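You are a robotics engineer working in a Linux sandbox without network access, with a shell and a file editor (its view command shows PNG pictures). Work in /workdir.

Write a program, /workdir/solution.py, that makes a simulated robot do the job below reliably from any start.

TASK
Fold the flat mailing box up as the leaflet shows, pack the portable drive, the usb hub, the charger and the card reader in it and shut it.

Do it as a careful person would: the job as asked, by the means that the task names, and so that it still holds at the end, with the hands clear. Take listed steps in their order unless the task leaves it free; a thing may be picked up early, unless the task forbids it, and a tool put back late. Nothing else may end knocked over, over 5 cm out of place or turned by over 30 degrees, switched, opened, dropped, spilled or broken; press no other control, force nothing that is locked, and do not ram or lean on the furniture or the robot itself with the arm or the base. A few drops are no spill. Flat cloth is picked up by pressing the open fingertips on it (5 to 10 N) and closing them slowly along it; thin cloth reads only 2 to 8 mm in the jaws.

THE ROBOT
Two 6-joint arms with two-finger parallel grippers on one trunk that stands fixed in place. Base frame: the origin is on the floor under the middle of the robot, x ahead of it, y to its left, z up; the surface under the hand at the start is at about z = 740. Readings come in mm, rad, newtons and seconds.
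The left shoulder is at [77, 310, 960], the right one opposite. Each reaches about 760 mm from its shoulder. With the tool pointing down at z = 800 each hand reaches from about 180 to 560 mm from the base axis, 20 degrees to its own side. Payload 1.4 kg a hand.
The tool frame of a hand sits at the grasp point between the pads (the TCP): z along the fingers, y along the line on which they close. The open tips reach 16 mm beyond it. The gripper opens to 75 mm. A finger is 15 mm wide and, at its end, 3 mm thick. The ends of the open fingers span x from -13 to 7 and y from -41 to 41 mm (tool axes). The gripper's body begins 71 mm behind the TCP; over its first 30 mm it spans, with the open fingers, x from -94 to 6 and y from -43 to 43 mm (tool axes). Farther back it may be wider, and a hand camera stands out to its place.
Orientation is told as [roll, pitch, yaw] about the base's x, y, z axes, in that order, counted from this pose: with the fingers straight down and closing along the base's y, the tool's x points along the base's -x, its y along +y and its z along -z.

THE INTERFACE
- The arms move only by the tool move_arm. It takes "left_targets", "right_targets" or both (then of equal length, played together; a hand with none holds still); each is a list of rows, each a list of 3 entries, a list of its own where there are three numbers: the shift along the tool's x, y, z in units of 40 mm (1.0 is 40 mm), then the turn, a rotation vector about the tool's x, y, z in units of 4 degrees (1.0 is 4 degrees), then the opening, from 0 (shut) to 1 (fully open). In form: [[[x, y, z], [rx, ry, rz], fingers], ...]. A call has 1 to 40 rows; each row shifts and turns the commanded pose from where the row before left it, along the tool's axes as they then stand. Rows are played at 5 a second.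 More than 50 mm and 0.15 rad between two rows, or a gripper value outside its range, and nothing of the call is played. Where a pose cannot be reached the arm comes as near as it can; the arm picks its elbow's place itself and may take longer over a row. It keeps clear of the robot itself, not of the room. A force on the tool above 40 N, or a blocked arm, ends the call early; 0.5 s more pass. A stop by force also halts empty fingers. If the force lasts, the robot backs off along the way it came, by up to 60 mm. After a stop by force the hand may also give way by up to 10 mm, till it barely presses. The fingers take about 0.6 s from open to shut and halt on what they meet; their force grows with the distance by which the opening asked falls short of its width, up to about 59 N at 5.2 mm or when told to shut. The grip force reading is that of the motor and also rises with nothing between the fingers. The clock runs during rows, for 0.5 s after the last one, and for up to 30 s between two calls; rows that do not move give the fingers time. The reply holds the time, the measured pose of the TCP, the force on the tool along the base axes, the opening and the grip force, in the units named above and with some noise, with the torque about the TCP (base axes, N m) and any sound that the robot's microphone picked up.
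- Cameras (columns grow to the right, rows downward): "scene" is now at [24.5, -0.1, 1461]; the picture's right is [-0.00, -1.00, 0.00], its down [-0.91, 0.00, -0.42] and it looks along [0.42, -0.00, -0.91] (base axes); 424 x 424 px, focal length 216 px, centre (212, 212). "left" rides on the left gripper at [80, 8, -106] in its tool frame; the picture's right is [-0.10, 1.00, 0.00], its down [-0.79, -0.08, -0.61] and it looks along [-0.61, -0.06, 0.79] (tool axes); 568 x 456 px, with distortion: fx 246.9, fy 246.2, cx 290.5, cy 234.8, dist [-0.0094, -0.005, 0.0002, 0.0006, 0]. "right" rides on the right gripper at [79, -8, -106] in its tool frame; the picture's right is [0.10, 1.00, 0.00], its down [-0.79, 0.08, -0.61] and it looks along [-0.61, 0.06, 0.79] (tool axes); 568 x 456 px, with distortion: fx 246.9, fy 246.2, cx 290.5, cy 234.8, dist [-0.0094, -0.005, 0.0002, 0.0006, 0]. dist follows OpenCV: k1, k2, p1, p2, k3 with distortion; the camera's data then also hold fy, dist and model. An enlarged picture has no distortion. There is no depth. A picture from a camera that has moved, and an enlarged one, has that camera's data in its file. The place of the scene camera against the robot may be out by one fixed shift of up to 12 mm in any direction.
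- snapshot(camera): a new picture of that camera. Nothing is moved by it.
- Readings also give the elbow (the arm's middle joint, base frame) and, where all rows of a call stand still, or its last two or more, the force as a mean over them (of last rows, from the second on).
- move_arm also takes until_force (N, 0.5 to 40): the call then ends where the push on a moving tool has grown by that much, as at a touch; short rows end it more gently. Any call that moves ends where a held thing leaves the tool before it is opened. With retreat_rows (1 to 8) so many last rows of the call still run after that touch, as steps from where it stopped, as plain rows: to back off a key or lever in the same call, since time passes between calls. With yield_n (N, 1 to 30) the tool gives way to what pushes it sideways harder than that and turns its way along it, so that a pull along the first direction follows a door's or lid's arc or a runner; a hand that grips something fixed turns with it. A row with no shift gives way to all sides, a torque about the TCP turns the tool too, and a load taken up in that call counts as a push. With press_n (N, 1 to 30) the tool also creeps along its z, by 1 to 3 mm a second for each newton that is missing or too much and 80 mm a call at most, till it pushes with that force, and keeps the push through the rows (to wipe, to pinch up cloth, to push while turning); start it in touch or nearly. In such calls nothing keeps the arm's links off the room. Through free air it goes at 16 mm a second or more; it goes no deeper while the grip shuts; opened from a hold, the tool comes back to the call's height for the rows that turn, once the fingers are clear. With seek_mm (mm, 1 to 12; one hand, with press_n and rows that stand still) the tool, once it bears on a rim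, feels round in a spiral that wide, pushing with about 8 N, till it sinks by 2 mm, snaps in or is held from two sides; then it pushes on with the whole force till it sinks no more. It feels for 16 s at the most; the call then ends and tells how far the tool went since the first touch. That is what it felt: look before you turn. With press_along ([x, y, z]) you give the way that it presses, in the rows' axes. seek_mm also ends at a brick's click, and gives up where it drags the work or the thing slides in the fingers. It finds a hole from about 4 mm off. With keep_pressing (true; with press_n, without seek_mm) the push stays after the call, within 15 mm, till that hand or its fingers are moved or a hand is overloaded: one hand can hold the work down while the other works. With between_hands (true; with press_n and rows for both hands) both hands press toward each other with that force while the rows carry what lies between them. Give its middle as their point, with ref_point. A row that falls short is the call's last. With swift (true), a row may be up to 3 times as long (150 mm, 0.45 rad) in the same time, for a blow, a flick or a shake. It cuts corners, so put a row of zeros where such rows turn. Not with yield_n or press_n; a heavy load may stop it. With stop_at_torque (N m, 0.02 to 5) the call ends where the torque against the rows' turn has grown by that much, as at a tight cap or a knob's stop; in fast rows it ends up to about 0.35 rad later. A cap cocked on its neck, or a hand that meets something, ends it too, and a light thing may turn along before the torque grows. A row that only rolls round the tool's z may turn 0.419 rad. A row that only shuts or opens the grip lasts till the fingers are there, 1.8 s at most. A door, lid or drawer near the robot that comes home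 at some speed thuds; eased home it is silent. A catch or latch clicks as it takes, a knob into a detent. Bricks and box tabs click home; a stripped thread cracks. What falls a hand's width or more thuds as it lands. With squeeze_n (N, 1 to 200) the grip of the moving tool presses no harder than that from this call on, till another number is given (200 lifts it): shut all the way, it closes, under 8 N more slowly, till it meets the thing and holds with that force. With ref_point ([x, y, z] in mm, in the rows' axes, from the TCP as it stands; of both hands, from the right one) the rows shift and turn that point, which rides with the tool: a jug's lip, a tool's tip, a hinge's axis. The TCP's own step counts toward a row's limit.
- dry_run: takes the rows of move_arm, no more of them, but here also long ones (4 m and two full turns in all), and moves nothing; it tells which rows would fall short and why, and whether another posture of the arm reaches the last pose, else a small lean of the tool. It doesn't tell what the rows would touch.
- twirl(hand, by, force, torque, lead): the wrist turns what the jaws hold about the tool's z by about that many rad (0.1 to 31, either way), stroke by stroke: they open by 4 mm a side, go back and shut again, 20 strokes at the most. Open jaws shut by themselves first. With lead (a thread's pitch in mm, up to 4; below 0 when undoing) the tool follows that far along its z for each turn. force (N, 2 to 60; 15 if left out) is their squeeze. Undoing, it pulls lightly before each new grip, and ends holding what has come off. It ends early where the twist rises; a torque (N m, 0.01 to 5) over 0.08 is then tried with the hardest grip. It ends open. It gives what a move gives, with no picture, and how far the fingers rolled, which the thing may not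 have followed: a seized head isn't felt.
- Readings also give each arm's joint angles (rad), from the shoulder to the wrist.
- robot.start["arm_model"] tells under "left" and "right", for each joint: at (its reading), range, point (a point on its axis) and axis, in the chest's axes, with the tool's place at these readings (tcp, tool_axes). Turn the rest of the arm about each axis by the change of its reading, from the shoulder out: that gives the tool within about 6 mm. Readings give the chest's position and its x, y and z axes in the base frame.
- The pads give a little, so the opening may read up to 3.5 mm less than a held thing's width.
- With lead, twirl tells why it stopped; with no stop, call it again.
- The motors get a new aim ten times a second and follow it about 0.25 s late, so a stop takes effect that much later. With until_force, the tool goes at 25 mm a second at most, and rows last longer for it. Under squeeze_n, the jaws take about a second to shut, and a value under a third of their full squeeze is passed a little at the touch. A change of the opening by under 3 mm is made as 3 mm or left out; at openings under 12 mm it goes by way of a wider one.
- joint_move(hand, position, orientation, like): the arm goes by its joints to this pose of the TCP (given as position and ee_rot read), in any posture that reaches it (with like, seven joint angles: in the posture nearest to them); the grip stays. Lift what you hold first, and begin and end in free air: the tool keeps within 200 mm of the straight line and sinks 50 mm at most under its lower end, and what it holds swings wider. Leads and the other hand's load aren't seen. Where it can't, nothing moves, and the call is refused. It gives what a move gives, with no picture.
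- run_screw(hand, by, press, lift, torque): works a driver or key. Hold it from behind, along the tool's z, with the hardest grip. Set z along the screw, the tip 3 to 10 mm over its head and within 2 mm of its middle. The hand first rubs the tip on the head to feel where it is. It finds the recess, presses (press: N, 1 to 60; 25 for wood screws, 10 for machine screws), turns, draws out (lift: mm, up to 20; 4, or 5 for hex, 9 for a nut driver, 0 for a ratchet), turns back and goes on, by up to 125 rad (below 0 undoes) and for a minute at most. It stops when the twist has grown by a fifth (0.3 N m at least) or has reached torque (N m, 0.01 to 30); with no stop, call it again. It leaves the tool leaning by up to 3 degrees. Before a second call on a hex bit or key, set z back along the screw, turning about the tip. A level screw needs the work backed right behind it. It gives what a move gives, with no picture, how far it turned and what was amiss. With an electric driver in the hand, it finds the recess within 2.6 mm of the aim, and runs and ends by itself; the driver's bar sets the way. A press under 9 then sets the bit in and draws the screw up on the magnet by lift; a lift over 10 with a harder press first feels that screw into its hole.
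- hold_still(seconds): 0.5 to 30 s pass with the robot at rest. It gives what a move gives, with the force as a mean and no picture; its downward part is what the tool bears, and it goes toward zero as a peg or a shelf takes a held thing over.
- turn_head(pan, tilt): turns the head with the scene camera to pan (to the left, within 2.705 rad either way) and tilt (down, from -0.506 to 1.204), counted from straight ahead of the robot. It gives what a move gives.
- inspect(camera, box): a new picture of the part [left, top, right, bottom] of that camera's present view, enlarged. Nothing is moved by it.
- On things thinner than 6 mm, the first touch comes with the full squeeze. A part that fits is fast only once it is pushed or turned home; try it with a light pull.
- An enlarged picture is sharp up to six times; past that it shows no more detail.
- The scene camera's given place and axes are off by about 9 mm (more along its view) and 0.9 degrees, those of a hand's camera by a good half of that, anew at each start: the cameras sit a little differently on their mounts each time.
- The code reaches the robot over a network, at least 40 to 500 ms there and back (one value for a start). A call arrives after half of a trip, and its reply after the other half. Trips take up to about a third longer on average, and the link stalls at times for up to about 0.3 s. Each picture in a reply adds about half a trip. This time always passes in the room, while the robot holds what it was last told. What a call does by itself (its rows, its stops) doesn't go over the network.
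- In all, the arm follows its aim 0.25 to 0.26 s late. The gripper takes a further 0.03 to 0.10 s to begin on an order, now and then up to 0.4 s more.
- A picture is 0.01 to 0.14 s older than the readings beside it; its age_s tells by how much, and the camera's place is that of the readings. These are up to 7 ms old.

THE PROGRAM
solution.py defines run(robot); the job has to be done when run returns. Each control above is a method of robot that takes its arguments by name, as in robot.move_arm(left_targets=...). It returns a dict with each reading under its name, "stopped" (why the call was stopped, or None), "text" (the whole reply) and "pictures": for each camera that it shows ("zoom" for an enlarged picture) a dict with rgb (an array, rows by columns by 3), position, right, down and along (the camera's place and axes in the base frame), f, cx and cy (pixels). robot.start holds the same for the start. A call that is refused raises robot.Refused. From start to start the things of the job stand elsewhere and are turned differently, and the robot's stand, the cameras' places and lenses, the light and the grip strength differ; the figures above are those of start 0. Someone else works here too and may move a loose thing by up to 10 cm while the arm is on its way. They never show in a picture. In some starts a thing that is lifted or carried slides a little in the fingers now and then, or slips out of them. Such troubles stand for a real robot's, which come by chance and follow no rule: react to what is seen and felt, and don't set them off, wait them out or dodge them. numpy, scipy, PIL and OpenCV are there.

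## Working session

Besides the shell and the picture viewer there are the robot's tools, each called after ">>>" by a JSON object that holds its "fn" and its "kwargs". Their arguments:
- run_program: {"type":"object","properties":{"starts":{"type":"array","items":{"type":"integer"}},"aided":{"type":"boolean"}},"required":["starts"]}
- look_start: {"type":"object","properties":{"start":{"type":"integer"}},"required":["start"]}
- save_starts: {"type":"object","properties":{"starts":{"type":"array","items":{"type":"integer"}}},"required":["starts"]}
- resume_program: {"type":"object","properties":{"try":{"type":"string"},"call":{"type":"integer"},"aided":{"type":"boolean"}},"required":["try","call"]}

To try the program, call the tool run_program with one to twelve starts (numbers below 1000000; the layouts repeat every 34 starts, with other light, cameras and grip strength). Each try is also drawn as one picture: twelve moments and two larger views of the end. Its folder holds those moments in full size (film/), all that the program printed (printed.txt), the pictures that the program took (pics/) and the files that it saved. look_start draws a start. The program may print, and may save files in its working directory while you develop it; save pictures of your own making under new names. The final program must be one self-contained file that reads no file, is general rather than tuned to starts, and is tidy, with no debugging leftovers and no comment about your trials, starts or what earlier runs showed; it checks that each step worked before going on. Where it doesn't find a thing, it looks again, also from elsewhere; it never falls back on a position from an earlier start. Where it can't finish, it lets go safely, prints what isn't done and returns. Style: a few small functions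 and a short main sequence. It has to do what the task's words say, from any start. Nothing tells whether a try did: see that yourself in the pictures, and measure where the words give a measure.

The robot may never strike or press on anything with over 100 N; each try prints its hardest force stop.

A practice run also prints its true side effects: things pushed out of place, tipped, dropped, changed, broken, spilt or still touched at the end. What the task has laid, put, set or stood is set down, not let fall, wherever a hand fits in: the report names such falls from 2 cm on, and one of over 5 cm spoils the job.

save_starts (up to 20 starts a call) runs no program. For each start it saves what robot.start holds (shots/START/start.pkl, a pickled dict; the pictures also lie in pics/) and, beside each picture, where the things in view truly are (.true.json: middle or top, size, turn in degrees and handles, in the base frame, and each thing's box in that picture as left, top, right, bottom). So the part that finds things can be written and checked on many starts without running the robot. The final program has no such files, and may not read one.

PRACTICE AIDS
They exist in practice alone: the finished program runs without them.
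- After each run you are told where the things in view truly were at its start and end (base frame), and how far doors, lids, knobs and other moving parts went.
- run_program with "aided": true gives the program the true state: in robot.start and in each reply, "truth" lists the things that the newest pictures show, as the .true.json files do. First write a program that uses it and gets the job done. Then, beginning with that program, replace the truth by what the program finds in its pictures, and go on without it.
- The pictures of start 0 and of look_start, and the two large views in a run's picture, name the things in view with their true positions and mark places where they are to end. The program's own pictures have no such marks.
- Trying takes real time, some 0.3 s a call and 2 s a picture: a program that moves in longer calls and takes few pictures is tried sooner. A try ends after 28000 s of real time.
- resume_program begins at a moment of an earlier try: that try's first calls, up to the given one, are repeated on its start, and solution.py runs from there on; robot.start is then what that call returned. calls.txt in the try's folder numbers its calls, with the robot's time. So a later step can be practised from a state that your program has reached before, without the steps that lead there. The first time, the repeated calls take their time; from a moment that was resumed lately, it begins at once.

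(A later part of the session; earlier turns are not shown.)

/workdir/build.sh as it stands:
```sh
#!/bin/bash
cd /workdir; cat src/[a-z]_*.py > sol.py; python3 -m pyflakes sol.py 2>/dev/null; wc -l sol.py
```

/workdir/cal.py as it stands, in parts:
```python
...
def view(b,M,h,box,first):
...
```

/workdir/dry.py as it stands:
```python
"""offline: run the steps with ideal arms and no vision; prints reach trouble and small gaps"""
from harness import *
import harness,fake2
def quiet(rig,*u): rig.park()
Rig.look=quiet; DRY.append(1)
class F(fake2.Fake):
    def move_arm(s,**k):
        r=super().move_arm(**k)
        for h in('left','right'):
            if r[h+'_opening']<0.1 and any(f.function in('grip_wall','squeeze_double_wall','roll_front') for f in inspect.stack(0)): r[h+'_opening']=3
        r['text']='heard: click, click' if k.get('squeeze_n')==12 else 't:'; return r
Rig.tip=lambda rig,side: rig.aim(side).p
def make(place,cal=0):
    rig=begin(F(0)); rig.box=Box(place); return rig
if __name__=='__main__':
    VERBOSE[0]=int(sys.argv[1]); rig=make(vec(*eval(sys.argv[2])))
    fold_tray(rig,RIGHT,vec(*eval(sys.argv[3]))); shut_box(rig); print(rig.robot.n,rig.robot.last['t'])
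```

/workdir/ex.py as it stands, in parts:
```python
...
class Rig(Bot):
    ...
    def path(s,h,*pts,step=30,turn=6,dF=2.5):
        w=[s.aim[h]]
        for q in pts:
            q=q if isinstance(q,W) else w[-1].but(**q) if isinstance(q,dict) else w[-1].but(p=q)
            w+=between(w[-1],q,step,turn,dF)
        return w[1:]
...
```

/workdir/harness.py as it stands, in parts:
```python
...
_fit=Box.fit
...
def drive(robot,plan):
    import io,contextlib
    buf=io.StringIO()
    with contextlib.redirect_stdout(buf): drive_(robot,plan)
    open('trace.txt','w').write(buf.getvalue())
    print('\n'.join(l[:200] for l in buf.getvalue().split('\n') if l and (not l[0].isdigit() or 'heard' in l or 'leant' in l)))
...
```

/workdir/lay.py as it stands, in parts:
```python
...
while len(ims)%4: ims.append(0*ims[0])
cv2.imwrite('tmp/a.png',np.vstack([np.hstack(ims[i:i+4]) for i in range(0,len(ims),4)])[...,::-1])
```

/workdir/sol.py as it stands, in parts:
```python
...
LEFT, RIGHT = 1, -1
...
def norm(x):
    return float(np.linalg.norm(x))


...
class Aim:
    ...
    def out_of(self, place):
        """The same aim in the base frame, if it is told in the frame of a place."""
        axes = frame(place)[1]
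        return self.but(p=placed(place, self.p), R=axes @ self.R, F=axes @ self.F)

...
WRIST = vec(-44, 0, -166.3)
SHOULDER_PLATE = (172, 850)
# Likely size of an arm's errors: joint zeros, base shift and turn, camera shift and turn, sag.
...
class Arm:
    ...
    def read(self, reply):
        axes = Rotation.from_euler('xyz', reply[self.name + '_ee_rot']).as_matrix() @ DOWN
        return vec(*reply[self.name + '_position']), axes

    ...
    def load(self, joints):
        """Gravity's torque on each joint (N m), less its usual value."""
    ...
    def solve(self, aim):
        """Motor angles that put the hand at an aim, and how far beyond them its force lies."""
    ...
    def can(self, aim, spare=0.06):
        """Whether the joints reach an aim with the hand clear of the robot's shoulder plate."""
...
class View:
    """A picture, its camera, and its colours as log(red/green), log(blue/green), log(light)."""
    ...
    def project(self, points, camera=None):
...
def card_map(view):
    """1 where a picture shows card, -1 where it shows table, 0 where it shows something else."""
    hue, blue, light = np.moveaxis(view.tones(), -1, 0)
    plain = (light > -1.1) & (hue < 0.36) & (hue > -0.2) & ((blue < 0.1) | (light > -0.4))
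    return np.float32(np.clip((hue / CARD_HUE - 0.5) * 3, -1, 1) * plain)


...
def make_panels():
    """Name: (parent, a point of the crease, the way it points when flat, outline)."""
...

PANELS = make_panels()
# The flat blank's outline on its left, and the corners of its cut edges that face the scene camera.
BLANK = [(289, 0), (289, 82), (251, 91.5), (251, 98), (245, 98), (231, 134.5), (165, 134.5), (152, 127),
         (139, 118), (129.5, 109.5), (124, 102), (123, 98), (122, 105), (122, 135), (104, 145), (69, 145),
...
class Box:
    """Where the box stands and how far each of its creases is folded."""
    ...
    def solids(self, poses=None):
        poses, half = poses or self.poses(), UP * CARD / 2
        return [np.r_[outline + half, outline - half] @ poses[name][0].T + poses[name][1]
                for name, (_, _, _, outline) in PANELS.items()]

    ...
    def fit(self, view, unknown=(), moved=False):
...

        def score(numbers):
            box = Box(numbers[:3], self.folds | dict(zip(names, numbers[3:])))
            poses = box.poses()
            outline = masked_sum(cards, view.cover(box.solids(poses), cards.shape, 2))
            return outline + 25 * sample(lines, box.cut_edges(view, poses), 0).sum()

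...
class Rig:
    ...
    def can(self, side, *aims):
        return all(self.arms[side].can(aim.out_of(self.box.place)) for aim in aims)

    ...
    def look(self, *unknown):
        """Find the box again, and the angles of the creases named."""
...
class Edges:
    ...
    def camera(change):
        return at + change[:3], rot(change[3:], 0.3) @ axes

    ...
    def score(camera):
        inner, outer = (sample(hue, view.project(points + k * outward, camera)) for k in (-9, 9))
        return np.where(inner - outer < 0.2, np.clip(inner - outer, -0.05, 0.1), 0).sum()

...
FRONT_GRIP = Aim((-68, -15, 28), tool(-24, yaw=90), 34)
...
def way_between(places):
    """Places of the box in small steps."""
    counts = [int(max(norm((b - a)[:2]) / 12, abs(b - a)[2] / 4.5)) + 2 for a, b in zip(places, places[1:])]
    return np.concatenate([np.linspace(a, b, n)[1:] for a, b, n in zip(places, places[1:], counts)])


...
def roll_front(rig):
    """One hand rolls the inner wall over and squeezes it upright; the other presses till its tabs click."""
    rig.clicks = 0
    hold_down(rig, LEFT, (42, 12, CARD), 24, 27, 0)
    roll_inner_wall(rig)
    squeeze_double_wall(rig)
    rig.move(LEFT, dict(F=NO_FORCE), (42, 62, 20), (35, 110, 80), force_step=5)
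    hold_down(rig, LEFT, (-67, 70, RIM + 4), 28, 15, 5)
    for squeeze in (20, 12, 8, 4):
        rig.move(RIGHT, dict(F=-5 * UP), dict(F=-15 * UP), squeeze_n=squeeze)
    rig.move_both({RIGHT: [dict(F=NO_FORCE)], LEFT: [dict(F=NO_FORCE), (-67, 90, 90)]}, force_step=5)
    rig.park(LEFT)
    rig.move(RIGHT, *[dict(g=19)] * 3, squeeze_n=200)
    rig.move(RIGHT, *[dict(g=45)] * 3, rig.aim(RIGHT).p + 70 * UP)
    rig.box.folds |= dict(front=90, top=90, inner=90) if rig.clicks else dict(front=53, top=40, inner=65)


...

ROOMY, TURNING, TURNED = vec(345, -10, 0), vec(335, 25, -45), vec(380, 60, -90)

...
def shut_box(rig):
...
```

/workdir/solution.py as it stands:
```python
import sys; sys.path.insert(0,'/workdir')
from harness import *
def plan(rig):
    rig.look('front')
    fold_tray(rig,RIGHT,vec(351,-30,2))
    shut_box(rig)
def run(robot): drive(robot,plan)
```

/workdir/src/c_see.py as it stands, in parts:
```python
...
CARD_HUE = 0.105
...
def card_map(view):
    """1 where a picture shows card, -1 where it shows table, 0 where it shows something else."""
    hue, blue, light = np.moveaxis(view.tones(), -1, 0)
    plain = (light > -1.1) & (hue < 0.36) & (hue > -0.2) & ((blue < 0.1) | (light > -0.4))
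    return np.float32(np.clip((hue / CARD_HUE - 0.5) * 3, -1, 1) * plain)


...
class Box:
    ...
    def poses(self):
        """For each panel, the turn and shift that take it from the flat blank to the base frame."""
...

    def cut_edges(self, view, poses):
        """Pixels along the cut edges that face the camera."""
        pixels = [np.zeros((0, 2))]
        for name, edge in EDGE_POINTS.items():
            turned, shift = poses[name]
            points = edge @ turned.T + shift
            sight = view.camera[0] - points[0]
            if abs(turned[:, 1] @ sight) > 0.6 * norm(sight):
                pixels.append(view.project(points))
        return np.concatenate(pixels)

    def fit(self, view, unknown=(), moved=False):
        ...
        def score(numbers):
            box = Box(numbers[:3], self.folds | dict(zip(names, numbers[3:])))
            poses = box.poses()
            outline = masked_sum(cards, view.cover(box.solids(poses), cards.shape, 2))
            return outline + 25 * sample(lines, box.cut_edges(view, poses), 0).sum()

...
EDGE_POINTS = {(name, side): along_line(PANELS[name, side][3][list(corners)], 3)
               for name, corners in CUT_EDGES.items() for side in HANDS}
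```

```bash
cd /workdir && tail -n +44 runs/071_start0/trace.txt | cut -c1-190
```

```text
44 squeeze_double_wall:1117 r[-65 -71 10] lag[4 1 -3] F[-3 1 2] o8.4 FW=90 IW=112 WT=68 GAP29
45 squeeze_double_wall:1117 r[-67 -69 10] lag[-2 -1 -3] F[4 3 2] o8.4  GAP29
46 squeeze_double_wall:1117 r[-67 -69 10] lag[-2 -1 -3] F[5 2 3] o8.4  GAP29
47 roll_front:1126 l[38 112 79] lag[-3 -2 1] F[1 0 -1] LBE=86 @347,-37,3 
49 hold_down:859 l[-65 71 57] lag[-2 -1 2] F[0 0 1]  
50 hold_down:860 l[-65 73 45] lag[-2 -3 5] F[-3 3 29] @347,-37,3 tilt1 
51 roll_front:1129 r[-68 -69 7] lag[-1 -1 0] F[1 0 10] o9.0 IW=93 WT=88 @347,-37,2 tilt1  heard: click, click
52 roll_front:1129 r[-68 -68 7] lag[0 -2 0] F[2 1 9] o9.3 IW=89 WT=91 
53 roll_front:1129 r[-68 -68 6] lag[0 -2 1] F[0 0 9] o9.3 IW=88 WT=93 
54 roll_front:1129 r[-68 -68 6] lag[0 -2 1] F[0 -2 9] o9.3  
55 roll_front:1130 r[-70 -71 7] lag[1 1 0] F[-1 -1 -1] o9.3 l[-66 91 88] lag[-1 -1 2] F[0 0 0] @345,-40,2 
57 roll_front:1132 r[-71 -70 7] lag[2 0 0] F[0 0 -1] o19.2  
58 roll_front:1133 r[-68 -69 78] lag[0 -1 -1] F[0 2 -2] o45.3  
60 t606 LOOK q0.65 [348.  -31.    2.2] true-[-3.  -9.  -0.2] FW=144(89) WT=90(92) IW=90(nan) 0.7s
62 come_down:869 l[-29 101 22] lag[-1 1 1] F[0 -1 1] o38.1  
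63 grip_wall:894 l[-29 101 22] lag[-1 0 2] F[-1 1 1] o2.1  
64 grip_wall:897 l[-29 101 22] lag[-1 1 2] F[0 1 2] o2.1  
65 raise_back:1147 l[-29 103 56] lag[-1 -1 1] F[-1 0 -2] o2.1 @343,-38,2 tilt1 
66 come_down:868 @344,-38,2 tilt1 
67 come_down:869 r[176 -152 5] lag[1 2 3] F[-1 0 1] @344,-38,2 tilt1 
68 raise_back:1149 r[175 -114 4] lag[2 2 4] F[2 -1 0] @344,-36,2 tilt1 
69 raise_back:1150 l[-29 103 22] lag[-1 -1 1] F[-1 4 11] o2.1 r[173 -114 14] lag[2 4 4] F[2 -2 -2] RLW=5 LS=92 L=4 BW=10 @346,-37,3 tilt2 
70 raise_back:1151 r[65 -118 100] lag[-7 8 6] F[5 -4 0] RLW=11 LBE=89 L=2 @339,-41,-1 tilt4 
71 raise_back:1153 r[166 -160 50] lag[1 2 0] F[-2 1 0] RLW=2 BW=36 @342,-39,1 tilt2 
72 release_wall:901 l[-27 101 79] lag[-3 0 -1] F[1 -1 0] o30.0 L=0 BW=34 
74 t639 LOOK q0.66 [345.5 -30.2   1.9] true-[-2.5 -8.8  0.1] BW=32(nan) L=-0(nan) 0.6s
76 come_down:869 r[-69 -15 31] lag[1 0 -3] F[0 0 1] o33.9  
77 grip_wall:894 r[-69 -14 31] lag[1 -1 -3] F[-1 0 2] o8.7  
78 grip_wall:897 r[-69 -14 31] lag[1 -1 -3] F[0 0 2] o8.7  
79 slide_box:918 r[-68 9 31] lag[0 -1 -3] F[-1 -1 1] o8.7 @343,-18,0 
80 release_wall:901 r[-67 -14 85] lag[-1 -1 -2] F[0 0 -1] o29.7 WT=91 
82 t654 LOOK q0.66 [345.8  -9.2  -0.2] true-[-2.8 -8.8  0.2]  0.2s
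84 hold_down:859 l[-70 63 52] lag[2 -3 4] F[-1 1 0]  
85 hold_down:860 l[-67 63 47] lag[-1 -3 1] F[-1 1 10]  
87 lay_lid_back:1176 r[180 -74 6] lag[6 4 4] F[-2 -1 3] BW=0 
88 lay_lid_back:1178 r[156 -70 75] lag[2 0 1] F[3 1 0] BW=8 
89 lift_off:864 l[-65 59 81] lag[-3 1 -1] F[0 0 -1]  
91 t674 LOOK q0.65 [345.8  -9.8   0. ] true-[-2.8 -8.2  0. ] BW=8(nan) L=0(nan) 0.5s
94 come_down:869 l[191 149 20] lag[-1 -3 0] F[0 0 0]  
95 fold_flap:1211 l[192 128 8] lag[-2 -1 0] F[1 0 0] @342,-20,-1 
96 fold_flap:1212 r[179 -45 31] lag[1 0 1] F[1 0 1]  
97 fold_flap:1213 r[173 -47 5] lag[7 2 -3] F[-3 -2 7] l[193 125 9] lag[-3 2 -1] F[-1 1 -1] LLW=6 BW=10 @340,-22,-2 tilt11 
98 fold_flap:1215 r[171 -49 0] lag[9 4 2] F[-2 -1 18] l[193 124 8] lag[-3 3 0] F[0 1 -4] LLW=16 @341,-21,-2 tilt11 
99 sweep:1196 l[194 117 19] lag[-4 -3 -4] F[0 7 0] LLW=38 @341,-21,-2 tilt11 
100 sweep:1196 l[193 102 31] lag[-3 6 -8] F[2 4 -3] LLW=71 @341,-21,-2 tilt11 
101 sweep:1196 l[194 95 25] lag[-4 -3 4] F[0 4 0] LLW=78 @341,-21,-2 tilt11 
102 sweep:1196 l[194 92 26] lag[-4 -5 3] F[-2 5 0] LLW=83 @341,-21,-2 tilt11 
103 sweep:1196 l[194 86 26] lag[-4 -3 1] F[-1 4 0] LLW=96 @341,-21,-2 tilt11 
104 sweep:1196 l[194 80 25] lag[-4 -3 0] F[-1 5 1] LLW=109 @341,-21,-2 tilt11 
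105 sweep:1196 l[194 74 22] lag[-4 -1 -1] F[-1 4 2] LLW=126 @341,-21,-2 tilt11 
106 sweep:1196 l[194 71 20] lag[-4 -1 -2] F[-1 4 3] LLW=133 @341,-21,-2 tilt11 
107 fold_flap:1222 l[191 69 4] lag[-1 -2 3] F[-4 3 23] LLW=172 @341,-21,-2 tilt11 
108 fold_flap:1228 l[192 103 70] lag[-2 -1 0] F[0 0 -1] LLW=94 @341,-21,-2 tilt11 
109 lift_off:864 r[181 -45 82] lag[-1 0 -2] F[1 0 0]  
111 t708 LOOK q0.62 [342.8 -11.8  -1.4] true-[-2.8 -8.2 -0.6] LLW=100(nan) BW=11(nan) 1.0s
114 come_down:869 r[188 -147 20] lag[2 1 0] F[-1 0 2]  
115 fold_flap:1211 r[186 -126 7] lag[4 -1 1] F[-1 0 0]  
116 fold_flap:1212 l[180 44 31] lag[0 1 1] F[0 0 0]  
117 fold_flap:1213 l[176 48 4] lag[4 -3 -2] F[-2 1 7] r[186 -123 9] lag[4 -4 -1] F[-1 0 0] RLW=5 @338,-18,-2 tilt12 
118 fold_flap:1215 l[174 50 -1] lag[6 -5 3] F[-5 4 20] r[187 -123 8] lag[3 -4 0] F[1 -1 -3] RLW=24 @338,-19,-2 tilt12 
119 sweep:1196 r[188 -112 21] lag[2 -1 -6] F[1 -6 0] RLW=49 @338,-20,-1 tilt12 
120 sweep:1196 r[188 -106 25] lag[2 2 0] F[-1 -6 -2] RLW=62 @338,-20,-1 tilt12 
121 sweep:1196 r[187 -102 28] lag[3 4 0] F[0 -5 -3] RLW=72 @338,-20,-1 tilt12 
122 sweep:1196 r[187 -92 29] lag[3 0 0] F[-1 -5 -2] RLW=95 @338,-20,-1 tilt12 
123 sweep:1196 r[188 -82 29] lag[2 -2 -1] F[-3 -4 0] RLW=118 @338,-20,-1 tilt12 
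124 sweep:1196 r[188 -76 25] lag[2 1 -1] F[-2 -3 2] RLW=132 @338,-20,-1 tilt12 
125 sweep:1196 r[188 -71 19] lag[2 1 0] F[-1 -3 3] RLW=148 @338,-20,-1 tilt12 
126 fold_flap:1222 r[184 -71 2] lag[6 5 5] F[0 -1 23] RLW=172 @338,-20,-1 tilt12 
127 fold_flap:1228 r[189 -102 69] lag[1 1 1] F[0 -1 -1] RLW=95 @338,-20,-1 tilt12 
128 lift_off:864 l[184 45 80] lag[-4 0 0] F[-1 0 -2] BW=13 
130 t742 LOOK q0.61 [339.8 -10.5  -1. ] true-[-2.8 -9.5  0. ] RLW=94(nan) BW=12(nan) 0.7s
sliding the box into place: no hand can slide the box
134 t746 LOOK q0.62 [339.5 -10.8  -0.9] true-[-2.5 -9.2 -0.1]  0.3s
sliding the box into place: no hand can slide the box
138 t750 LOOK q0.61 [339.5 -10.8  -0.9] true-[-2.5 -9.2 -0.1]  0.2s
sliding the box into place: no hand can slide the box
142 t753 LOOK q0.61 [339.5 -10.8  -0.9] true-[-2.5 -9.2 -0.1]  0.2s
ENDED GiveUp('sliding the box into place') [('plan', 6), ('shut_box', 1354), ('keep_at', 1326), ('ensure', 1320)]
end t=753 calls=142 real=436 cpu=10
```

```bash
cd /workdir && cat > tmp/t.py <<'E'
import sys; sys.path.insert(0,'/workdir')
from harness import *
S=pickle.load(open('runs/071_start0/rigs.pkl','rb')); st=S[max(S)]
arm=st['arms'][RIGHT]
way=way_between([st['box'].place,TURNING,TURNED])
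for x in way:
    j,g,room=arm.solve(FRONT_GRIP.out_of(x)); print(x,np.round(j,2).tolist(),round(room,2),arm.can(FRONT_GRIP.out_of(x)))
E
python3 tmp/t.py
```

```text
[339.1  -7.2  -5.4] [0.87, 0.38, 2.25, 0.17, 0.23, 0.55] 0.81 True
[338.6  -3.6  -9.8] [0.9, 0.39, 2.23, 0.15, 0.2, 0.45] 0.82 True
[338.1  -0.  -14.2] [0.92, 0.4, 2.21, 0.14, 0.16, 0.36] 0.84 True
[337.7   3.6 -18.6] [0.94, 0.42, 2.19, 0.13, 0.12, 0.26] 0.86 True
[337.2   7.1 -23. ] [0.97, 0.44, 2.16, 0.13, 0.08, 0.17] 0.89 True
[336.8  10.7 -27.4] [0.99, 0.46, 2.13, 0.14, 0.04, 0.08] 0.93 True
[336.4  14.3 -31.8] [1.0, 0.48, 2.09, 0.15, 0.0, -0.01] 0.96 True
[335.9  17.9 -36.2] [1.02, 0.5, 2.05, 0.17, -0.04, -0.09] 1.0 False
[335.4  21.4 -40.6] [1.03, 0.53, 2.01, 0.19, -0.07, -0.17] 1.04 False
[335.  25. -45.] [1.05, 0.55, 1.96, 0.22, -0.11, -0.26] 1.09 False
[339.1  28.2 -49.1] [1.05, 0.58, 1.91, 0.25, -0.14, -0.32] 1.15 False
[343.2  31.4 -53.2] [1.05, 0.62, 1.85, 0.29, -0.16, -0.39] 1.21 False
[347.3  34.5 -57.3] [1.04, 0.65, 1.78, 0.33, -0.19, -0.45] 1.21 False
[351.4  37.7 -61.4] [1.04, 0.69, 1.72, 0.37, -0.21, -0.52] 1.17 False
[355.5  40.9 -65.5] [1.04, 0.72, 1.65, 0.42, -0.24, -0.58] 1.12 False
[359.5  44.1 -69.5] [1.03, 0.76, 1.58, 0.47, -0.26, -0.65] 1.07 True
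[363.6  47.3 -73.6] [1.03, 0.8, 1.5, 0.52, -0.28, -0.71] 1.02 True
[367.7  50.5 -77.7] [1.02, 0.84, 1.42, 0.58, -0.3, -0.78] 0.96 True
[371.8  53.6 -81.8] [1.01, 0.89, 1.33, 0.64, -0.32, -0.84] 0.88 True
[375.9  56.8 -85.9] [1.01, 0.94, 1.24, 0.71, -0.34, -0.91] 0.79 True
[380.  60. -90.] [1.0, 0.99, 1.14, 0.78, -0.35, -0.97] 0.68 True
```

View /workdir/runs/071_start0/film.png

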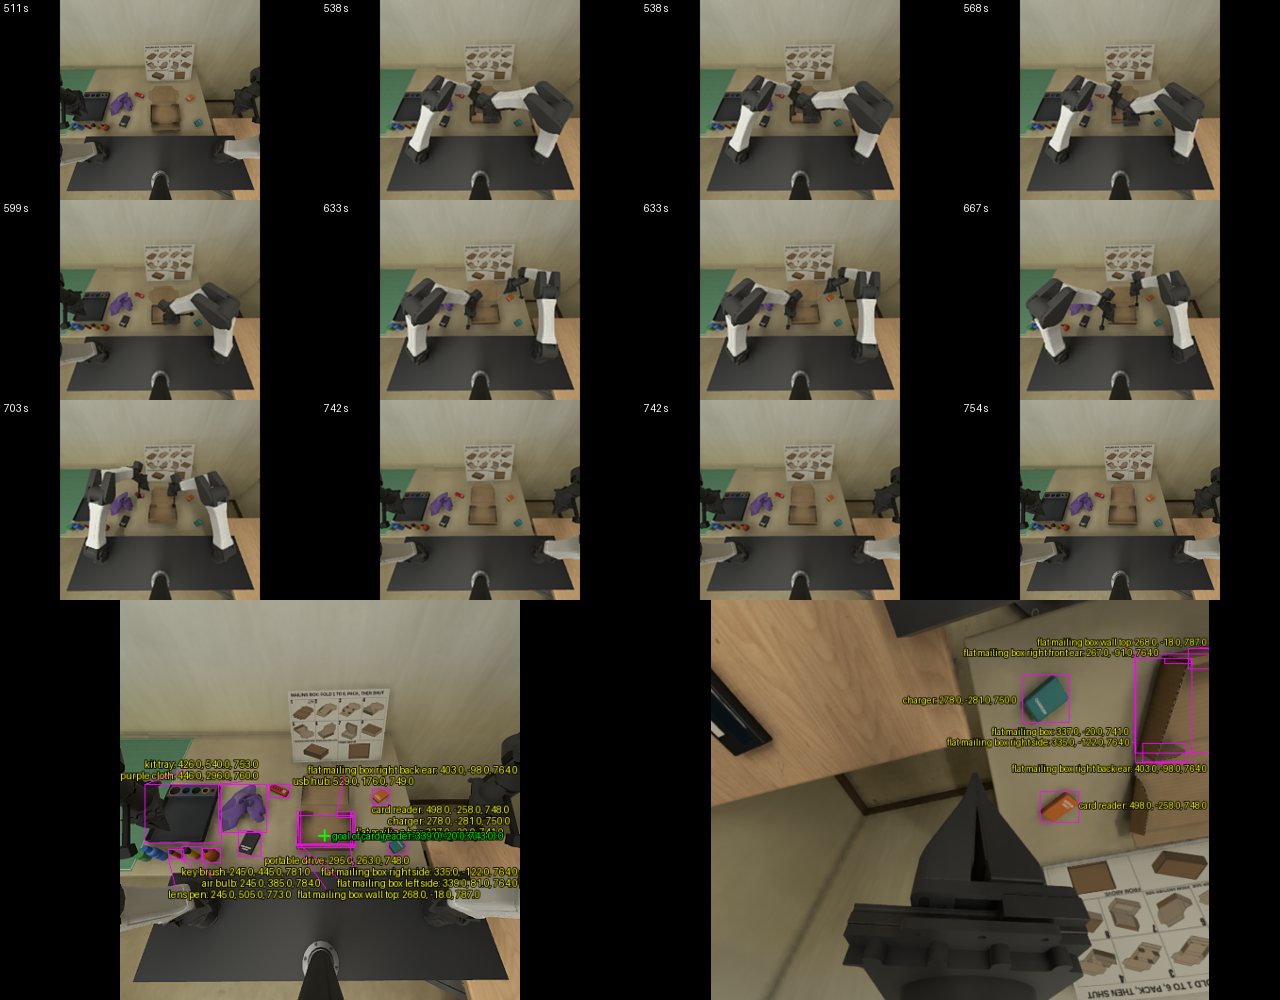

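```bash
cd /workdir && python3 - <<'E'
s=open('src/c_see.py').read()
s=s.replace("""        def score(numbers):
            box = Box(""","""        def score(numbers):
            if any(angle > FOLD_LIMITS.get(name, 130) for name, angle in zip(names, numbers[3:])):
                return -np.inf
            box = Box(""")
s=s.replace("PANELS = make_panels()\n","PANELS = make_panels()\nFOLD_LIMITS = dict(front=92, top=95, inner=110, back=92, lid=95, tuck=105)\n")
open('src/c_see.py','w').write(s)
E
sed -i 's/SHOULDER_PLATE = (172, 850)/SHOULDER_PLATE = (168, 850)/' src/b_arm.py; sed -i 's/vec(335, 25, -45)/vec(345, 25, -45)/' src/j_main.py; sed -i 's/(42, 62, 20), (35, 110, 80), force_step=5)/(30, 58, 12), (22, 110, 80), force_step=5)/' src/g_tray.py; ./build.sh; python3 tmp/t.py | grep -c False;  python3 dry.py 1 350,-32,0 350,-30,0 > tmp/dry.txt; grep GAP tmp/dry.txt | cut -c1-130; tail -1 tmp/dry.txt; sed -n '398,402p' runs/071_start0/calls.txt;  cat > solution.py <<'E'
import sys; sys.path.insert(0,'/workdir')
from harness import *
import sol
def plan(rig):
    rig.box.folds['front']=90
    rig.look('front','top','inner')
    sol.ROOMY[:]=rig.box.place
    shut_box(rig)
def run(robot): drive(robot,plan)
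E
```

```text
1360 sol.py
0
126 roll_front:1129 l[22 110 80] lag[0 0 0] F[0 0 0] o3.0  GAP16
127 reach_over:856  GAP29
128 hold_down:862 l[-67 70 59] lag[0 0 0] F[0 0 0] o3.0  GAP34
129 hold_down:863 l[-67 70 50] lag[0 0 0] F[0 0 0] o3.0  GAP30
134 roll_front:1133 r[-72 -70 7] lag[0 0 0] F[0 1 0] o3.0 l[-67 90 90] lag[0 0 0] F[0 0 0] o3.0  GAP30
249 573.9999999999994
398 738.8 s move_arm
399 742.2 s move_arm
400 742.4 s inspect
401 744.3 s joint_move
402 745.2 s joint_move
```

>>> {"fn": "resume_program", "kwargs": {"try": "071_start0", "call": 400, "aided": true}}

```text
start 0: the program ran to its end; ended at 883 s after 73 calls; force stops 0; side effects: none; picture: runs/072_start0/film.png
truly, at the start (base frame, mm): flat mailing box middle [350.0, -32.0, 741.0], turned -90.0 degrees; portable drive middle [295.0, 263.0, 748.0], turned -107.0 degrees; flat mailing box inside top [352.0, -32.0, 743.0], turned -90.0 degrees; usb hub middle [529.0, 177.0, 749.0], turned -27.0 degrees; charger middle [278.0, -281.0, 750.0], turned 28.0 degrees; card reader middle [498.0, -258.0, 748.0], turned -143.0 degrees; key brush middle [245.0, 445.0, 781.0], turned -90.0 degrees; lens pen middle [245.0, 505.0, 773.0], turned -90.0 degrees; flat mailing box right side middle [350.0, -156.0, 741.0], turned to 0.0 degrees (shut 90.0, open 0.0); flat mailing box right front ear middle [253.0, -156.0, 741.0], turned to -0.0 degrees (shut 90.0, open 0.0); air bulb middle [245.0, 385.0, 784.0], turned -90.0 degrees; flat mailing box front wall middle [256.0, -32.0, 741.0], turned to -0.0 degrees (shut 90.0, open 0.0); flat mailing box wall top middle [230.0, -32.0, 741.0], turned to -0.0 degrees (shut 90.0, open 0.0); flat mailing box inner wall middle [205.0,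 -32.0, 741.0], turned to 0.0 degrees (shut 90.0, open 0.0); flat mailing box right back ear middle [444.0, -156.0, 741.0], turned to 0.0 degrees (shut 90.0, open 0.0); flat mailing box back wall middle [445.0, -32.0, 741.0], turned to -0.0 degrees (shut 90.0, open 0.0)
truly, at the end (base frame, mm): flat mailing box middle [373.0, 96.0, 741.0], turned -178.0 degrees; portable drive middle [295.0, 263.0, 748.0], turned -107.0 degrees; flat mailing box inside top [373.0, 94.0, 743.0], turned -178.0 degrees; usb hub middle [529.0, 176.0, 749.0], turned -27.0 degrees; charger middle [278.0, -281.0, 750.0], turned 28.0 degrees; card reader middle [498.0, -258.0, 748.0], turned -143.0 degrees; key brush middle [245.0, 445.0, 781.0], turned -90.0 degrees; air bulb middle [245.0, 385.0, 784.0], turned -90.0 degrees; lens pen middle [245.0, 505.0, 773.0], turned -90.0 degrees; purple cloth middle [446.0, 296.0, 760.0], its own corners [[392.0, 222.0, 742.0], [460.0, 269.0, 741.0], [571.0, 291.0, 741.0], [341.0, 377.0, 741.0]], 31% lying open; flat mailing box wall top middle [372.0, 164.0, 787.0], turned to 89.2 degrees (shut 90.0, open 0.0); kit tray middle [426.0, 540.0, 753.0], turned -90.0 degrees; flat mailing box front wall middle [371.0, 168.0, 764.0], turned to 89.4 degrees (shut 90.0, open 0.0); flat mailing box inner wall middle [372.0, 161.0, 765.0], turned to 89.9 degrees (shut 90.0, open 0.0); flat mailing box lid flap middle [372.0, 156.0, 767.0], turned to 86.3 degrees (shut 90.0, open 0.0); flat mailing box right side middle [272.0, 93.0, 764.0], turned to 89.6 degrees (shut 90.0, open 0.0)
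truly, parts that move: flat mailing box right side turns from 90 (shut) to 0 (open) degrees: 0 at the start, 0 to 90.5 on the way, 89.6 at the end; flat mailing box right front ear turns from 90 (shut) to 0 (open) degrees: -0 at the start, -0 to 131.7 on the way, 89.6 at the end; flat mailing box front wall turns from 90 (shut) to 0 (open) degrees: -0 at the start, -0 to 99 on the way, 89.4 at the end; flat mailing box wall top turns from 90 (shut) to 0 (open) degrees: -0 at the start, -0 to 98.6 on the way, 89.2 at the end; flat mailing box inner wall turns from 90 (shut) to 0 (open) degrees: 0 at the start, 0 to 112.7 on the way, 89.9 at the end; flat mailing box right back ear turns from 90 (shut) to 0 (open) degrees: 0 at the start, 0 to 91.5 on the way, 89.4 at the end; flat mailing box back wall turns from 90 (shut) to 0 (open) degrees: -0 at the start, -0.8 to 90.6 on the way, 87.2 at the end; flat mailing box left back ear turns from 90 (shut) to 0 (open) degrees: 93.5 at the start, 86.2 to 93.5 on the way, 89.5 at the end
state from /workdir/runs/071_start0/rigs.pkl 742.2
shutting the lid: the right hand is not where it should be
end t=881 calls=73 real=226 cpu=7
```

```bash
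cd /workdir && cat runs/072_start0/trace.txt | cut -c1-190
```

```text
state from /workdir/runs/071_start0/rigs.pkl 742.2
1 t742 LOOK q0.62 [340.  -10.8  -0.9] true-[-3.  -9.2 -0.1] FW=90(nan) WT=90(nan) IW=90(nan) 0.9s
2 come_down:871 WT=91 IW=88 FW=89 RFE=90 LFE=90 RS=90 LS=92 RBE=91 LBE=89 BW=13 @337,-20,-1 dri:295,263,8,y-107 hub:529,176,9,y-27 cha:278,-281,10,y28 rea:498,-258,8,y-143 
3 come_down:872 r[-71 -15 28] lag[3 0 0] F[0 -1 0] o33.9  
4 grip_wall:897 r[-71 -15 28] lag[3 0 0] F[0 0 1] o8.7 @335,-20,-1 
5 grip_wall:900 r[-71 -15 28] lag[3 0 0] F[1 0 1] o8.7  
6 slide_box:921 r[23 140 30] lag[0 -1 -2] F[-2 -2 1] o8.7 IW=90 @377,53,-90 tilt1 
7 release_wall:904 r[-67 -15 84] lag[-1 0 -1] F[0 0 -1] o29.7  
8 park:590 RLW=95 
9 t763 LOOK q0.69 [379.5  62.5 -89.6] true-[-2.5 -9.5 -0.4]  0.2s
10 reach_over:856 LLW=94 
12 come_down:872 r[300 -5 18] lag[0 5 2] F[0 -1 1]  
13 fold_flap:1214 r[280 -4 6] lag[1 4 2] F[1 1 -1]  
14 fold_flap:1215 l[183 1 30] lag[0 -1 2] F[0 1 1]  
15 fold_flap:1216 l[181 -1 5] lag[2 1 -3] F[-2 -1 6] r[278 -3 9] lag[3 3 -1] F[1 -1 -2] L=6 LF=9 @377,49,-90 tilt12 
16 fold_flap:1218 l[177 0 -3] lag[6 0 5] F[-5 -3 24] r[278 -3 9] lag[3 3 -1] F[2 1 -4] L=0 LF=29 @377,49,-90 tilt13 
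17 sweep:1199 r[263 -3 22] lag[3 3 -7] F[7 1 -1] LF=62 @377,49,-90 tilt13 
18 sweep:1199 r[257 -3 24] lag[-1 3 1] F[6 2 -3] LF=80 @377,49,-90 tilt13 
19 sweep:1199 r[247 -1 30] lag[2 1 -2] F[5 0 -2] LF=102 @377,49,-90 tilt13 
20 fold_flap:1231 r[302 0 70] lag[0 0 0] F[1 1 0] LF=50 @377,49,-90 tilt13 
21 lift_off:867 l[182 4 81] lag[1 -4 -1] F[1 1 -1] @377,51,-90 
23 t790 LOOK q0.72 [379.8  60.2 -89.4] true-[-2.8 -9.2 -0.6] LF=53(50) BW=14(nan) 0.7s
25 hold_down:862 l[-70 -2 55] lag[2 2 1] F[1 0 0]  
26 hold_down:863 l[-70 -1 46] lag[2 1 1] F[-3 -2 14]  
28 come_down:872 r[295 -3 8] lag[1 3 0] F[0 -1 2]  
29 swing_lid_over:1277 r[227 -3 8] lag[0 3 0] F[0 0 0]  
30 swing_lid_over:1278 r[10 -4 149] lag[4 4 1] F[3 -1 1] L=30 
31 swing_lid_over:1280 r[5 -3 85] lag[5 3 -1] F[0 -2 2] L=61 BW=91 
32 swing_lid_over:1281 l[-124 2 126] lag[-1 -2 -1] F[1 -2 0]  
33 shut_lid:1288 l[-27 0 107] lag[-1 0 2] F[0 0 2] o41.1  
34 shut_lid:1289 l[-33 1 97] lag[3 -1 5] F[2 0 1] o41.1 r[16 -6 90] lag[-1 6 2] F[0 1 -1] L=65 
35 shut_lid:1291 r[83 -2 35] lag[-2 2 0] F[0 0 0]  
36 shut_lid:1295 l[-31 2 95] lag[2 -2 5] F[0 1 0] o38.1 r[72 0 36] lag[0 0 -1] F[0 -1 1] LF=54 L=67 @379,50,-90 
37 shut_lid:1295 l[-32 1 92] lag[2 -1 4] F[-2 1 2] o35.4 r[70 1 36] lag[1 -1 -1] F[3 -2 1] LF=73 @379,52,-90 
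38 shut_lid:1295 l[-31 2 92] lag[1 -2 1] F[-4 -2 2] o32.4 r[68 0 37] lag[1 0 -2] F[7 -2 1] LF=93 BW=89 L=70 
39 shut_lid:1295 l[-32 2 85] lag[2 -2 6] F[-6 2 2] o29.7 r[67 1 37] lag[1 -1 -2] F[7 -1 0] LF=110 L=75 @380,55,-90 
40 shut_lid:1295 l[-31 2 83] lag[-1 -2 2] F[-6 1 3] o29.7 r[67 0 37] lag[1 0 -2] F[7 -1 0] LF=116 BW=86 L=78 RBE=90 @380,57,-90 
41 shut_lid:1295 l[-33 1 78] lag[-1 -1 2] F[-4 -1 2] o29.7 r[65 0 37] lag[3 0 -2] F[6 -2 -1] LF=120 L=81 
42 shut_lid:1295 l[-30 -1 76] lag[-5 1 -3] F[-5 -1 2] o29.7 r[61 -1 38] lag[6 1 -3] F[5 -1 -1] LF=131 L=78 @378,62,-90 
43 shut_lid:1295 l[-30 -1 73] lag[-6 1 -5] F[-3 1 1] o29.7 r[60 -1 38] lag[7 1 -3] F[4 -1 0] LF=134 
44 shut_lid:1298 l[-40 -1 66] lag[-1 1 2] F[1 -1 2] o30.0 r[75 0 36] lag[1 0 -1] F[0 1 0] LF=132 BW=90 @376,66,-89 
45 shut_lid:1299 r[-9 -4 58] lag[-3 4 4] F[0 1 3] L=80 GAP33
46 shut_lid:1300 l[-151 2 121] lag[1 -2 -1] F[0 1 0] o29.4 BW=89 LF=95 @376,72,-89 
47 shut_lid:1301 r[-6 -6 43] lag[-7 6 5] F[1 -1 12] L=94 LF=86 @374,69,-89 
48 lift_off:867 r[-14 0 82] lag[1 0 -2] F[0 1 -1]  
50 t842 LOOK q0.63 [377.   77.8 -88.6] true-[-3.  -7.8 -0.4] BW=88(nan) L=84(nan) LF=72(86) 0.7s
52 hold_down:862 l[-69 -2 56] lag[1 2 1] F[0 0 1]  
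53 hold_down:863 l[-69 -1 47] lag[1 1 1] F[-2 -1 14]  
55 come_down:872 r[-86 -2 136] lag[1 2 -3] F[1 -1 2]  GAP2
56 swing_lid_over:1277 r[-24 1 99] lag[-2 -1 2] F[-2 1 -1]  
57 swing_lid_over:1278 r[10 -3 147] lag[4 3 3] F[-1 0 1]  
58 swing_lid_over:1280 r[12 -8 74] lag[-2 8 10] F[-1 1 0] BW=87 
59 swing_lid_over:1281 l[-126 1 125] lag[1 -1 0] F[0 0 -1] @372,72,-89 
60 shut_lid:1288 l[-27 0 107] lag[-1 0 2] F[0 0 1] o41.1  
61 shut_lid:1289 l[-36 2 93] lag[6 -2 9] F[0 2 -1] o41.1 r[16 -4 90] lag[-1 4 2] F[-1 1 -1]  
62 shut_lid:1291 r[82 -4 35] lag[-1 4 0] F[1 1 0]  
63 shut_lid:1295 l[-29 2 93] lag[-1 -2 6] F[0 2 0] o38.1 r[69 0 39] lag[4 0 -4] F[1 0 1]  
64 shut_lid:1295 l[-20 3 95] lag[-9 -3 1] F[1 2 -1] o35.1 r[59 1 42] lag[11 -1 -7] F[1 0 1] @373,83,-89 
65 shut_lid:1295 l[-18 2 94] lag[-12 -2 -2] F[1 1 1] o35.1 r[50 2 46] lag[20 -2 -11] F[1 -1 0] @374,93,-88 
66 shut_lid:1295 l[-16 -2 90] lag[-13 2 1] F[0 -1 0] o30.0 r[41 3 51] lag[27 -3 -16] F[1 -1 0] @373,96,-88 
shutting the lid: the right hand is not where it should be
67 let_go:601 l[-49 2 189] lag[19 -2 -98] F[1 -1 0] o42.0  
69 let_go:601 r[69 -5 157] lag[-1 5 -122] F[0 -1 0]  
72 t881 LOOK q0.63 [376.  103.2 -88.1] true-[-3.  -7.2  0.1] BW=88(nan) L=81(nan) LF=74(86) 1.0s
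73 t881 LOOK q0.77 [373.8 100.5 -88. ] true-[-0.8 -4.5  0. ] BW=92(nan) L=93(nan) LF=49(86) 0.6s
end t=881 calls=73 real=226 cpu=7
```

View /workdir/runs/072_start0/film.png

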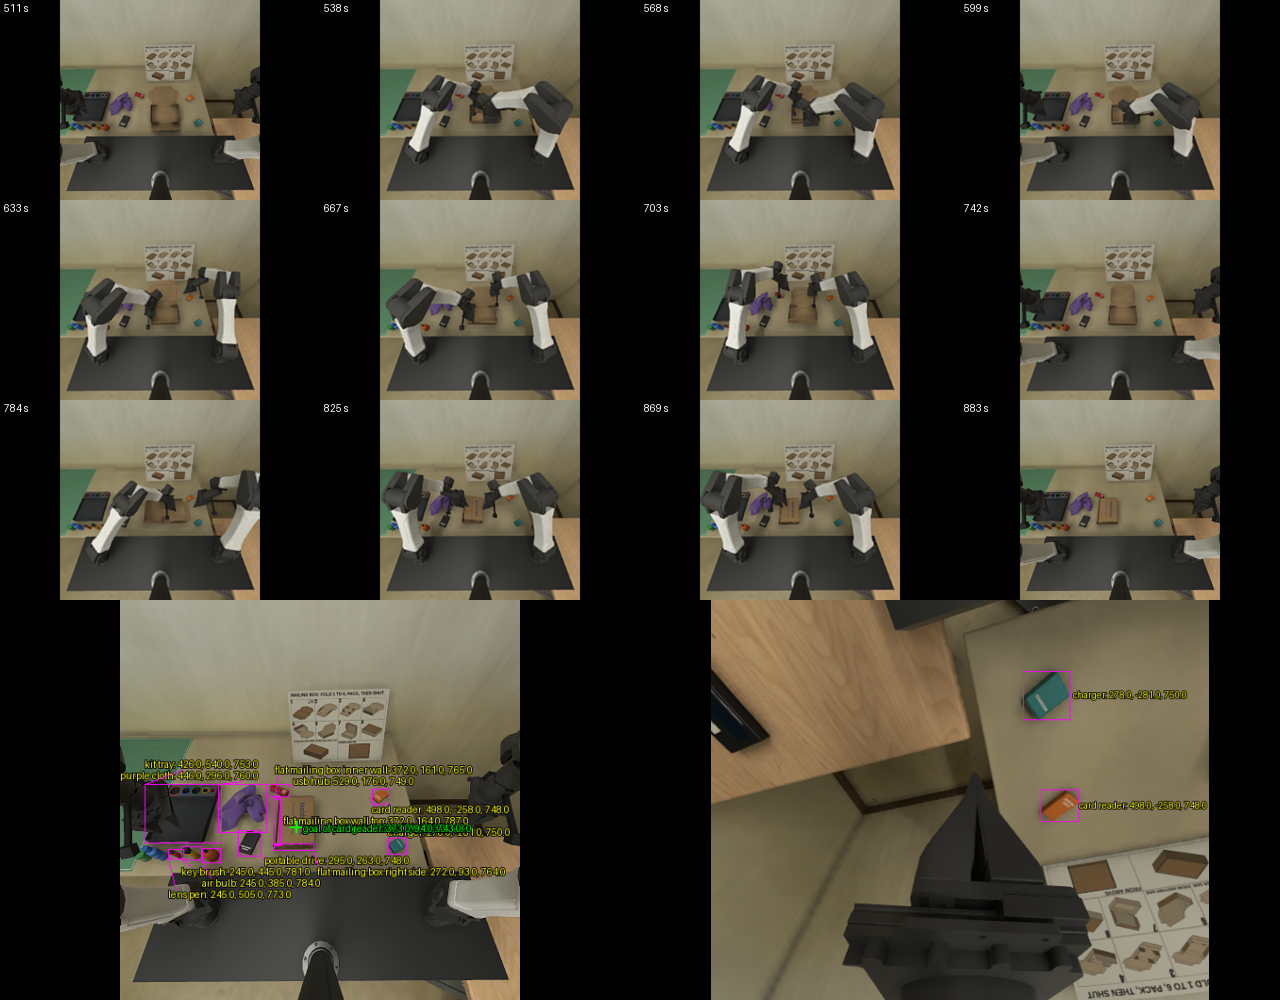

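```bash
cd /workdir && cat > showfit.py <<'E'
import sys; sys.path.insert(0,'/workdir')
from harness import *
import harness
def draw(v,box,col,im,s=1):
    for so in box.solids():
        px=np.int32((v.project(so[:len(so)//2])+0.5)*s*16-8); cv2.polylines(im,[px],True,col,1,cv2.LINE_AA,4)
def load(run,k):
    L=pickle.load(open(glob.glob(f'runs/{run}_*/looks.pkl')[0],'rb'))[k]; v=View(L['pic']); v.camera=L['camera']; return L,v
if __name__=='__main__':
    ims=[]
    for k in sys.argv[2:]:
        L,v=load(sys.argv[1],int(k)); b=copy.deepcopy(L['prior']); q=harness._fit(b,v,L['unknown'],L['moved'])
        print(k,q,b.place,{n:b.folds[n] for n in L['unknown']},v.light.shape)
        im=np.uint8(np.clip(v.picture['rgb']*1.5,0,255)); c=np.repeat(np.uint8(card_map(v)*120+128)[...,None],3,2).copy(); draw(v,b,(255,0,0),c); ims.append(np.hstack([im,c]))
    cv2.imwrite('tmp/a.png',np.vstack(ims)[...,::-1])
E
python3 showfit.py 072 3 5
```

```text
3 0.6321655984159864 [377.   77.8 -88.6] {'back': np.float64(88.0), 'lid': np.float64(83.5), 'tuck': np.float64(72.5)} (424, 424)
5 0.7710375326778971 [373.8 100.5 -88. ] {'back': np.float64(92.0), 'lid': np.float64(93.0), 'tuck': np.float64(49.0)} (424, 424)
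```

View /workdir/tmp/a.png

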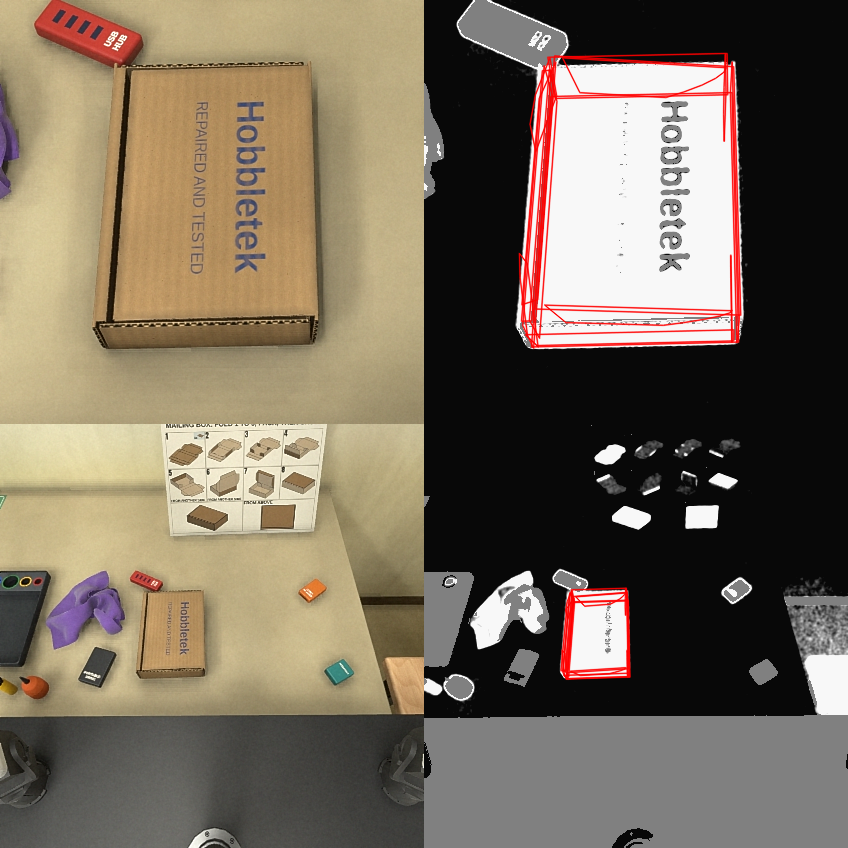

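```bash
cd /workdir && python3 - <<'E'
s=open('src/c_see.py').read()
s=s.replace("""    plain = (light > -1.1) & (hue < 0.36) & (hue > -0.2) & ((blue < 0.1) | (light > -0.4))
    return np.float32(np.clip((hue / CARD_HUE - 0.5) * 3, -1, 1) * plain)""","""    plain = (light > -1.1) & (hue < 0.36) & (hue > -0.2) & ((blue < 0.1) | (light > -0.4) & (hue < 0.04))
    return np.float32(np.clip((hue / CARD_HUE - 0.5) * 3, -1, 1) * plain)""")
s=s.replace("""    def cut_edges(self, view, poses):
        \"\"\"Pixels along the cut edges that face the camera.\"\"\"
        pixels = [np.zeros((0, 2))]
        for name, edge in EDGE_POINTS.items():
            turned, shift = poses[name]
            points = edge @ turned.T + shift
            sight = view.camera[0] - points[0]
            if abs(turned[:, 1] @ sight) > 0.6 * norm(sight):
                pixels.append(view.project(points))
        return np.concatenate(pixels)
""","""    def cut_edges(self, view, poses, names):
        \"\"\"Pixels along those cut edges of the side walls and the panels named that face the camera.\"\"\"
        pixels = [np.zeros((0, 2))]
        for name, edge in EDGE_POINTS.items():
            turned, shift = poses[name]
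            points = edge @ turned.T + shift
            sight = view.camera[0] - points[0]
            if (name in names or name[0] == 'side') and abs(turned[:, 1] @ sight) > 0.6 * norm(sight):
                pixels.append(view.project(points))
        return np.concatenate(pixels)
""").replace("box.cut_edges(view, poses), 0)","box.cut_edges(view, poses, names), 0)")
open('src/c_see.py','w').write(s)
E
./build.sh; cat > evalfit.py <<'E'
from showfit import *
for run in sys.argv[1:]:
    Ls=pickle.load(open(glob.glob(f'runs/{run}_*/looks.pkl')[0],'rb')); known={}
    for k,L in enumerate(Ls):
        v=View(L['pic']); v.camera=L['camera']; b=copy.deepcopy(L['prior']); q=harness._fit(b,v,L['unknown'],L['moved'])
        print(run,k,f'{q:.2f}',L['place']-b.place if L['place'] is not None else '',' '.join(f"{SHORT[n]}={b.folds[n]:.0f}({L['folds'].get(n,np.nan):.0f})" for n in L['unknown']))
E
python3 evalfit.py 066 068 071 072
```

```text
1360 sol.py
066 0 0.77 [-20.2   0.2  -0.2] 
066 1 0.76 [-20.2   0.2  -0.2] 
066 2 0.76 [-20.2   0.2  -0.2] 
066 3 0.75 [-20.2   0.2  -0.2] 
066 4 0.76 [-3.3 -8.6 -0.2] 
066 5 0.77 [-3.3 -8.1 -0.3] RS=82(82) RFE=-34(-34) RBE=-34(-34)
066 6 0.79 [-3.8 -8.1 -0.3] LS=84(84) LFE=-38(-38) LBE=-38(nan)
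066 7 0.77 [-3.3 -8.6 -0.3] LFE=80(81) LBE=93(nan) LS=78(77)
066 8 0.69 [-2.8 -7.8 -0.6] RFE=79(80) RBE=90(92) RS=80(78)
066 9 0.70 [-2.3 -7.8 -0.2] FW=2(nan)
066 10 0.81 [-2.6 -7.1 -0.5] FW=44(nan)
066 11 0.81 [-2.3 -6.8 -0.5] FW=44(nan) WT=0(nan) IW=-1(1)
066 12 0.81 [-2.3 -6.8 -0.5] FW=44(nan) WT=-1(nan) IW=0(1)
066 13 0.81 [-2.1 -6.8 -0.5] FW=44(nan) WT=-1(nan) IW=0(1)
068 0 0.81 [-2.3 -7.1 -0.5] FW=44(nan)
068 1 0.78 [-2.2 -6.  -1. ] 
068 2 0.63 [-19.   -9.8   0.4] FW=47(nan) WT=10(27) IW=2(71)
068 3 0.80 [-16.2  -8.5   0.3] FW=48(nan) WT=9(27) IW=4(71)
068 4 0.61 [-17.8  -9.    0.3] FW=48(nan) WT=8(27) IW=4(71)
068 5 0.61 [-17.   -9.2  -0.5] FW=48(nan) WT=8(27) IW=4(71)
071 0 0.77 [-2.5 -6.  -1. ] FW=44(nan)
071 1 0.65 [ -3.5 -10.    0. ] FW=82(89) WT=90(92) IW=90(nan)
071 2 0.66 [-2.8 -8.8  0.2] BW=32(nan) L=-0(nan)
071 3 0.66 [-2.5 -8.2  0. ] 
071 4 0.65 [-2.8 -8.2  0. ] BW=7(nan) L=0(nan)
071 5 0.62 [-2.8 -7.8 -0.6] LLW=100(nan) BW=11(nan)
071 6 0.61 [-2.8 -9.5  0. ] RLW=94(nan) BW=12(nan)
071 7 0.62 [-2.8 -9.2 -0.1] 
071 8 0.61 [-2.8 -9.2 -0.1] 
071 9 0.61 [-2.8 -9.2 -0.1] 
072 0 0.62 [-3.5 -9.2 -0.1] FW=83(nan) WT=90(nan) IW=90(nan)
072 1 0.69 [-2.8 -9.5 -0.4] 
072 2 0.72 [-2.5 -8.8 -0.8] LF=54(50) BW=14(nan)
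072 3 0.64 [-3.  -7.8 -0.4] BW=88(nan) L=92(nan) LF=60(86)
072 4 0.63 [-3.  -7.2  0.1] BW=88(nan) L=82(nan) LF=73(86)
072 5 0.78 [-2.5 -7.   0.1] BW=88(nan) L=80(nan) LF=75(86)
```

```bash
cd /workdir && python3 showfit.py 072 4 && cp tmp/a.png tmp/b.png && python3 showfit.py 068 2 && python3 -c "
import cv2,numpy as np
cv2.imwrite('tmp/a.png',np.vstack([cv2.imread('tmp/b.png'),cv2.imread('tmp/a.png')]))"
```

```text
4 0.6346623872158788 [376.  103.2 -88.1] {'back': np.float64(88.0), 'lid': np.float64(82.0), 'tuck': np.float64(73.0)} (424, 424)
2 0.6254047475308638 [379.  -53.2   2.6] {'front': np.float64(47.0), 'top': np.float64(9.5), 'inner': np.float64(2.0)} (424, 424)
```

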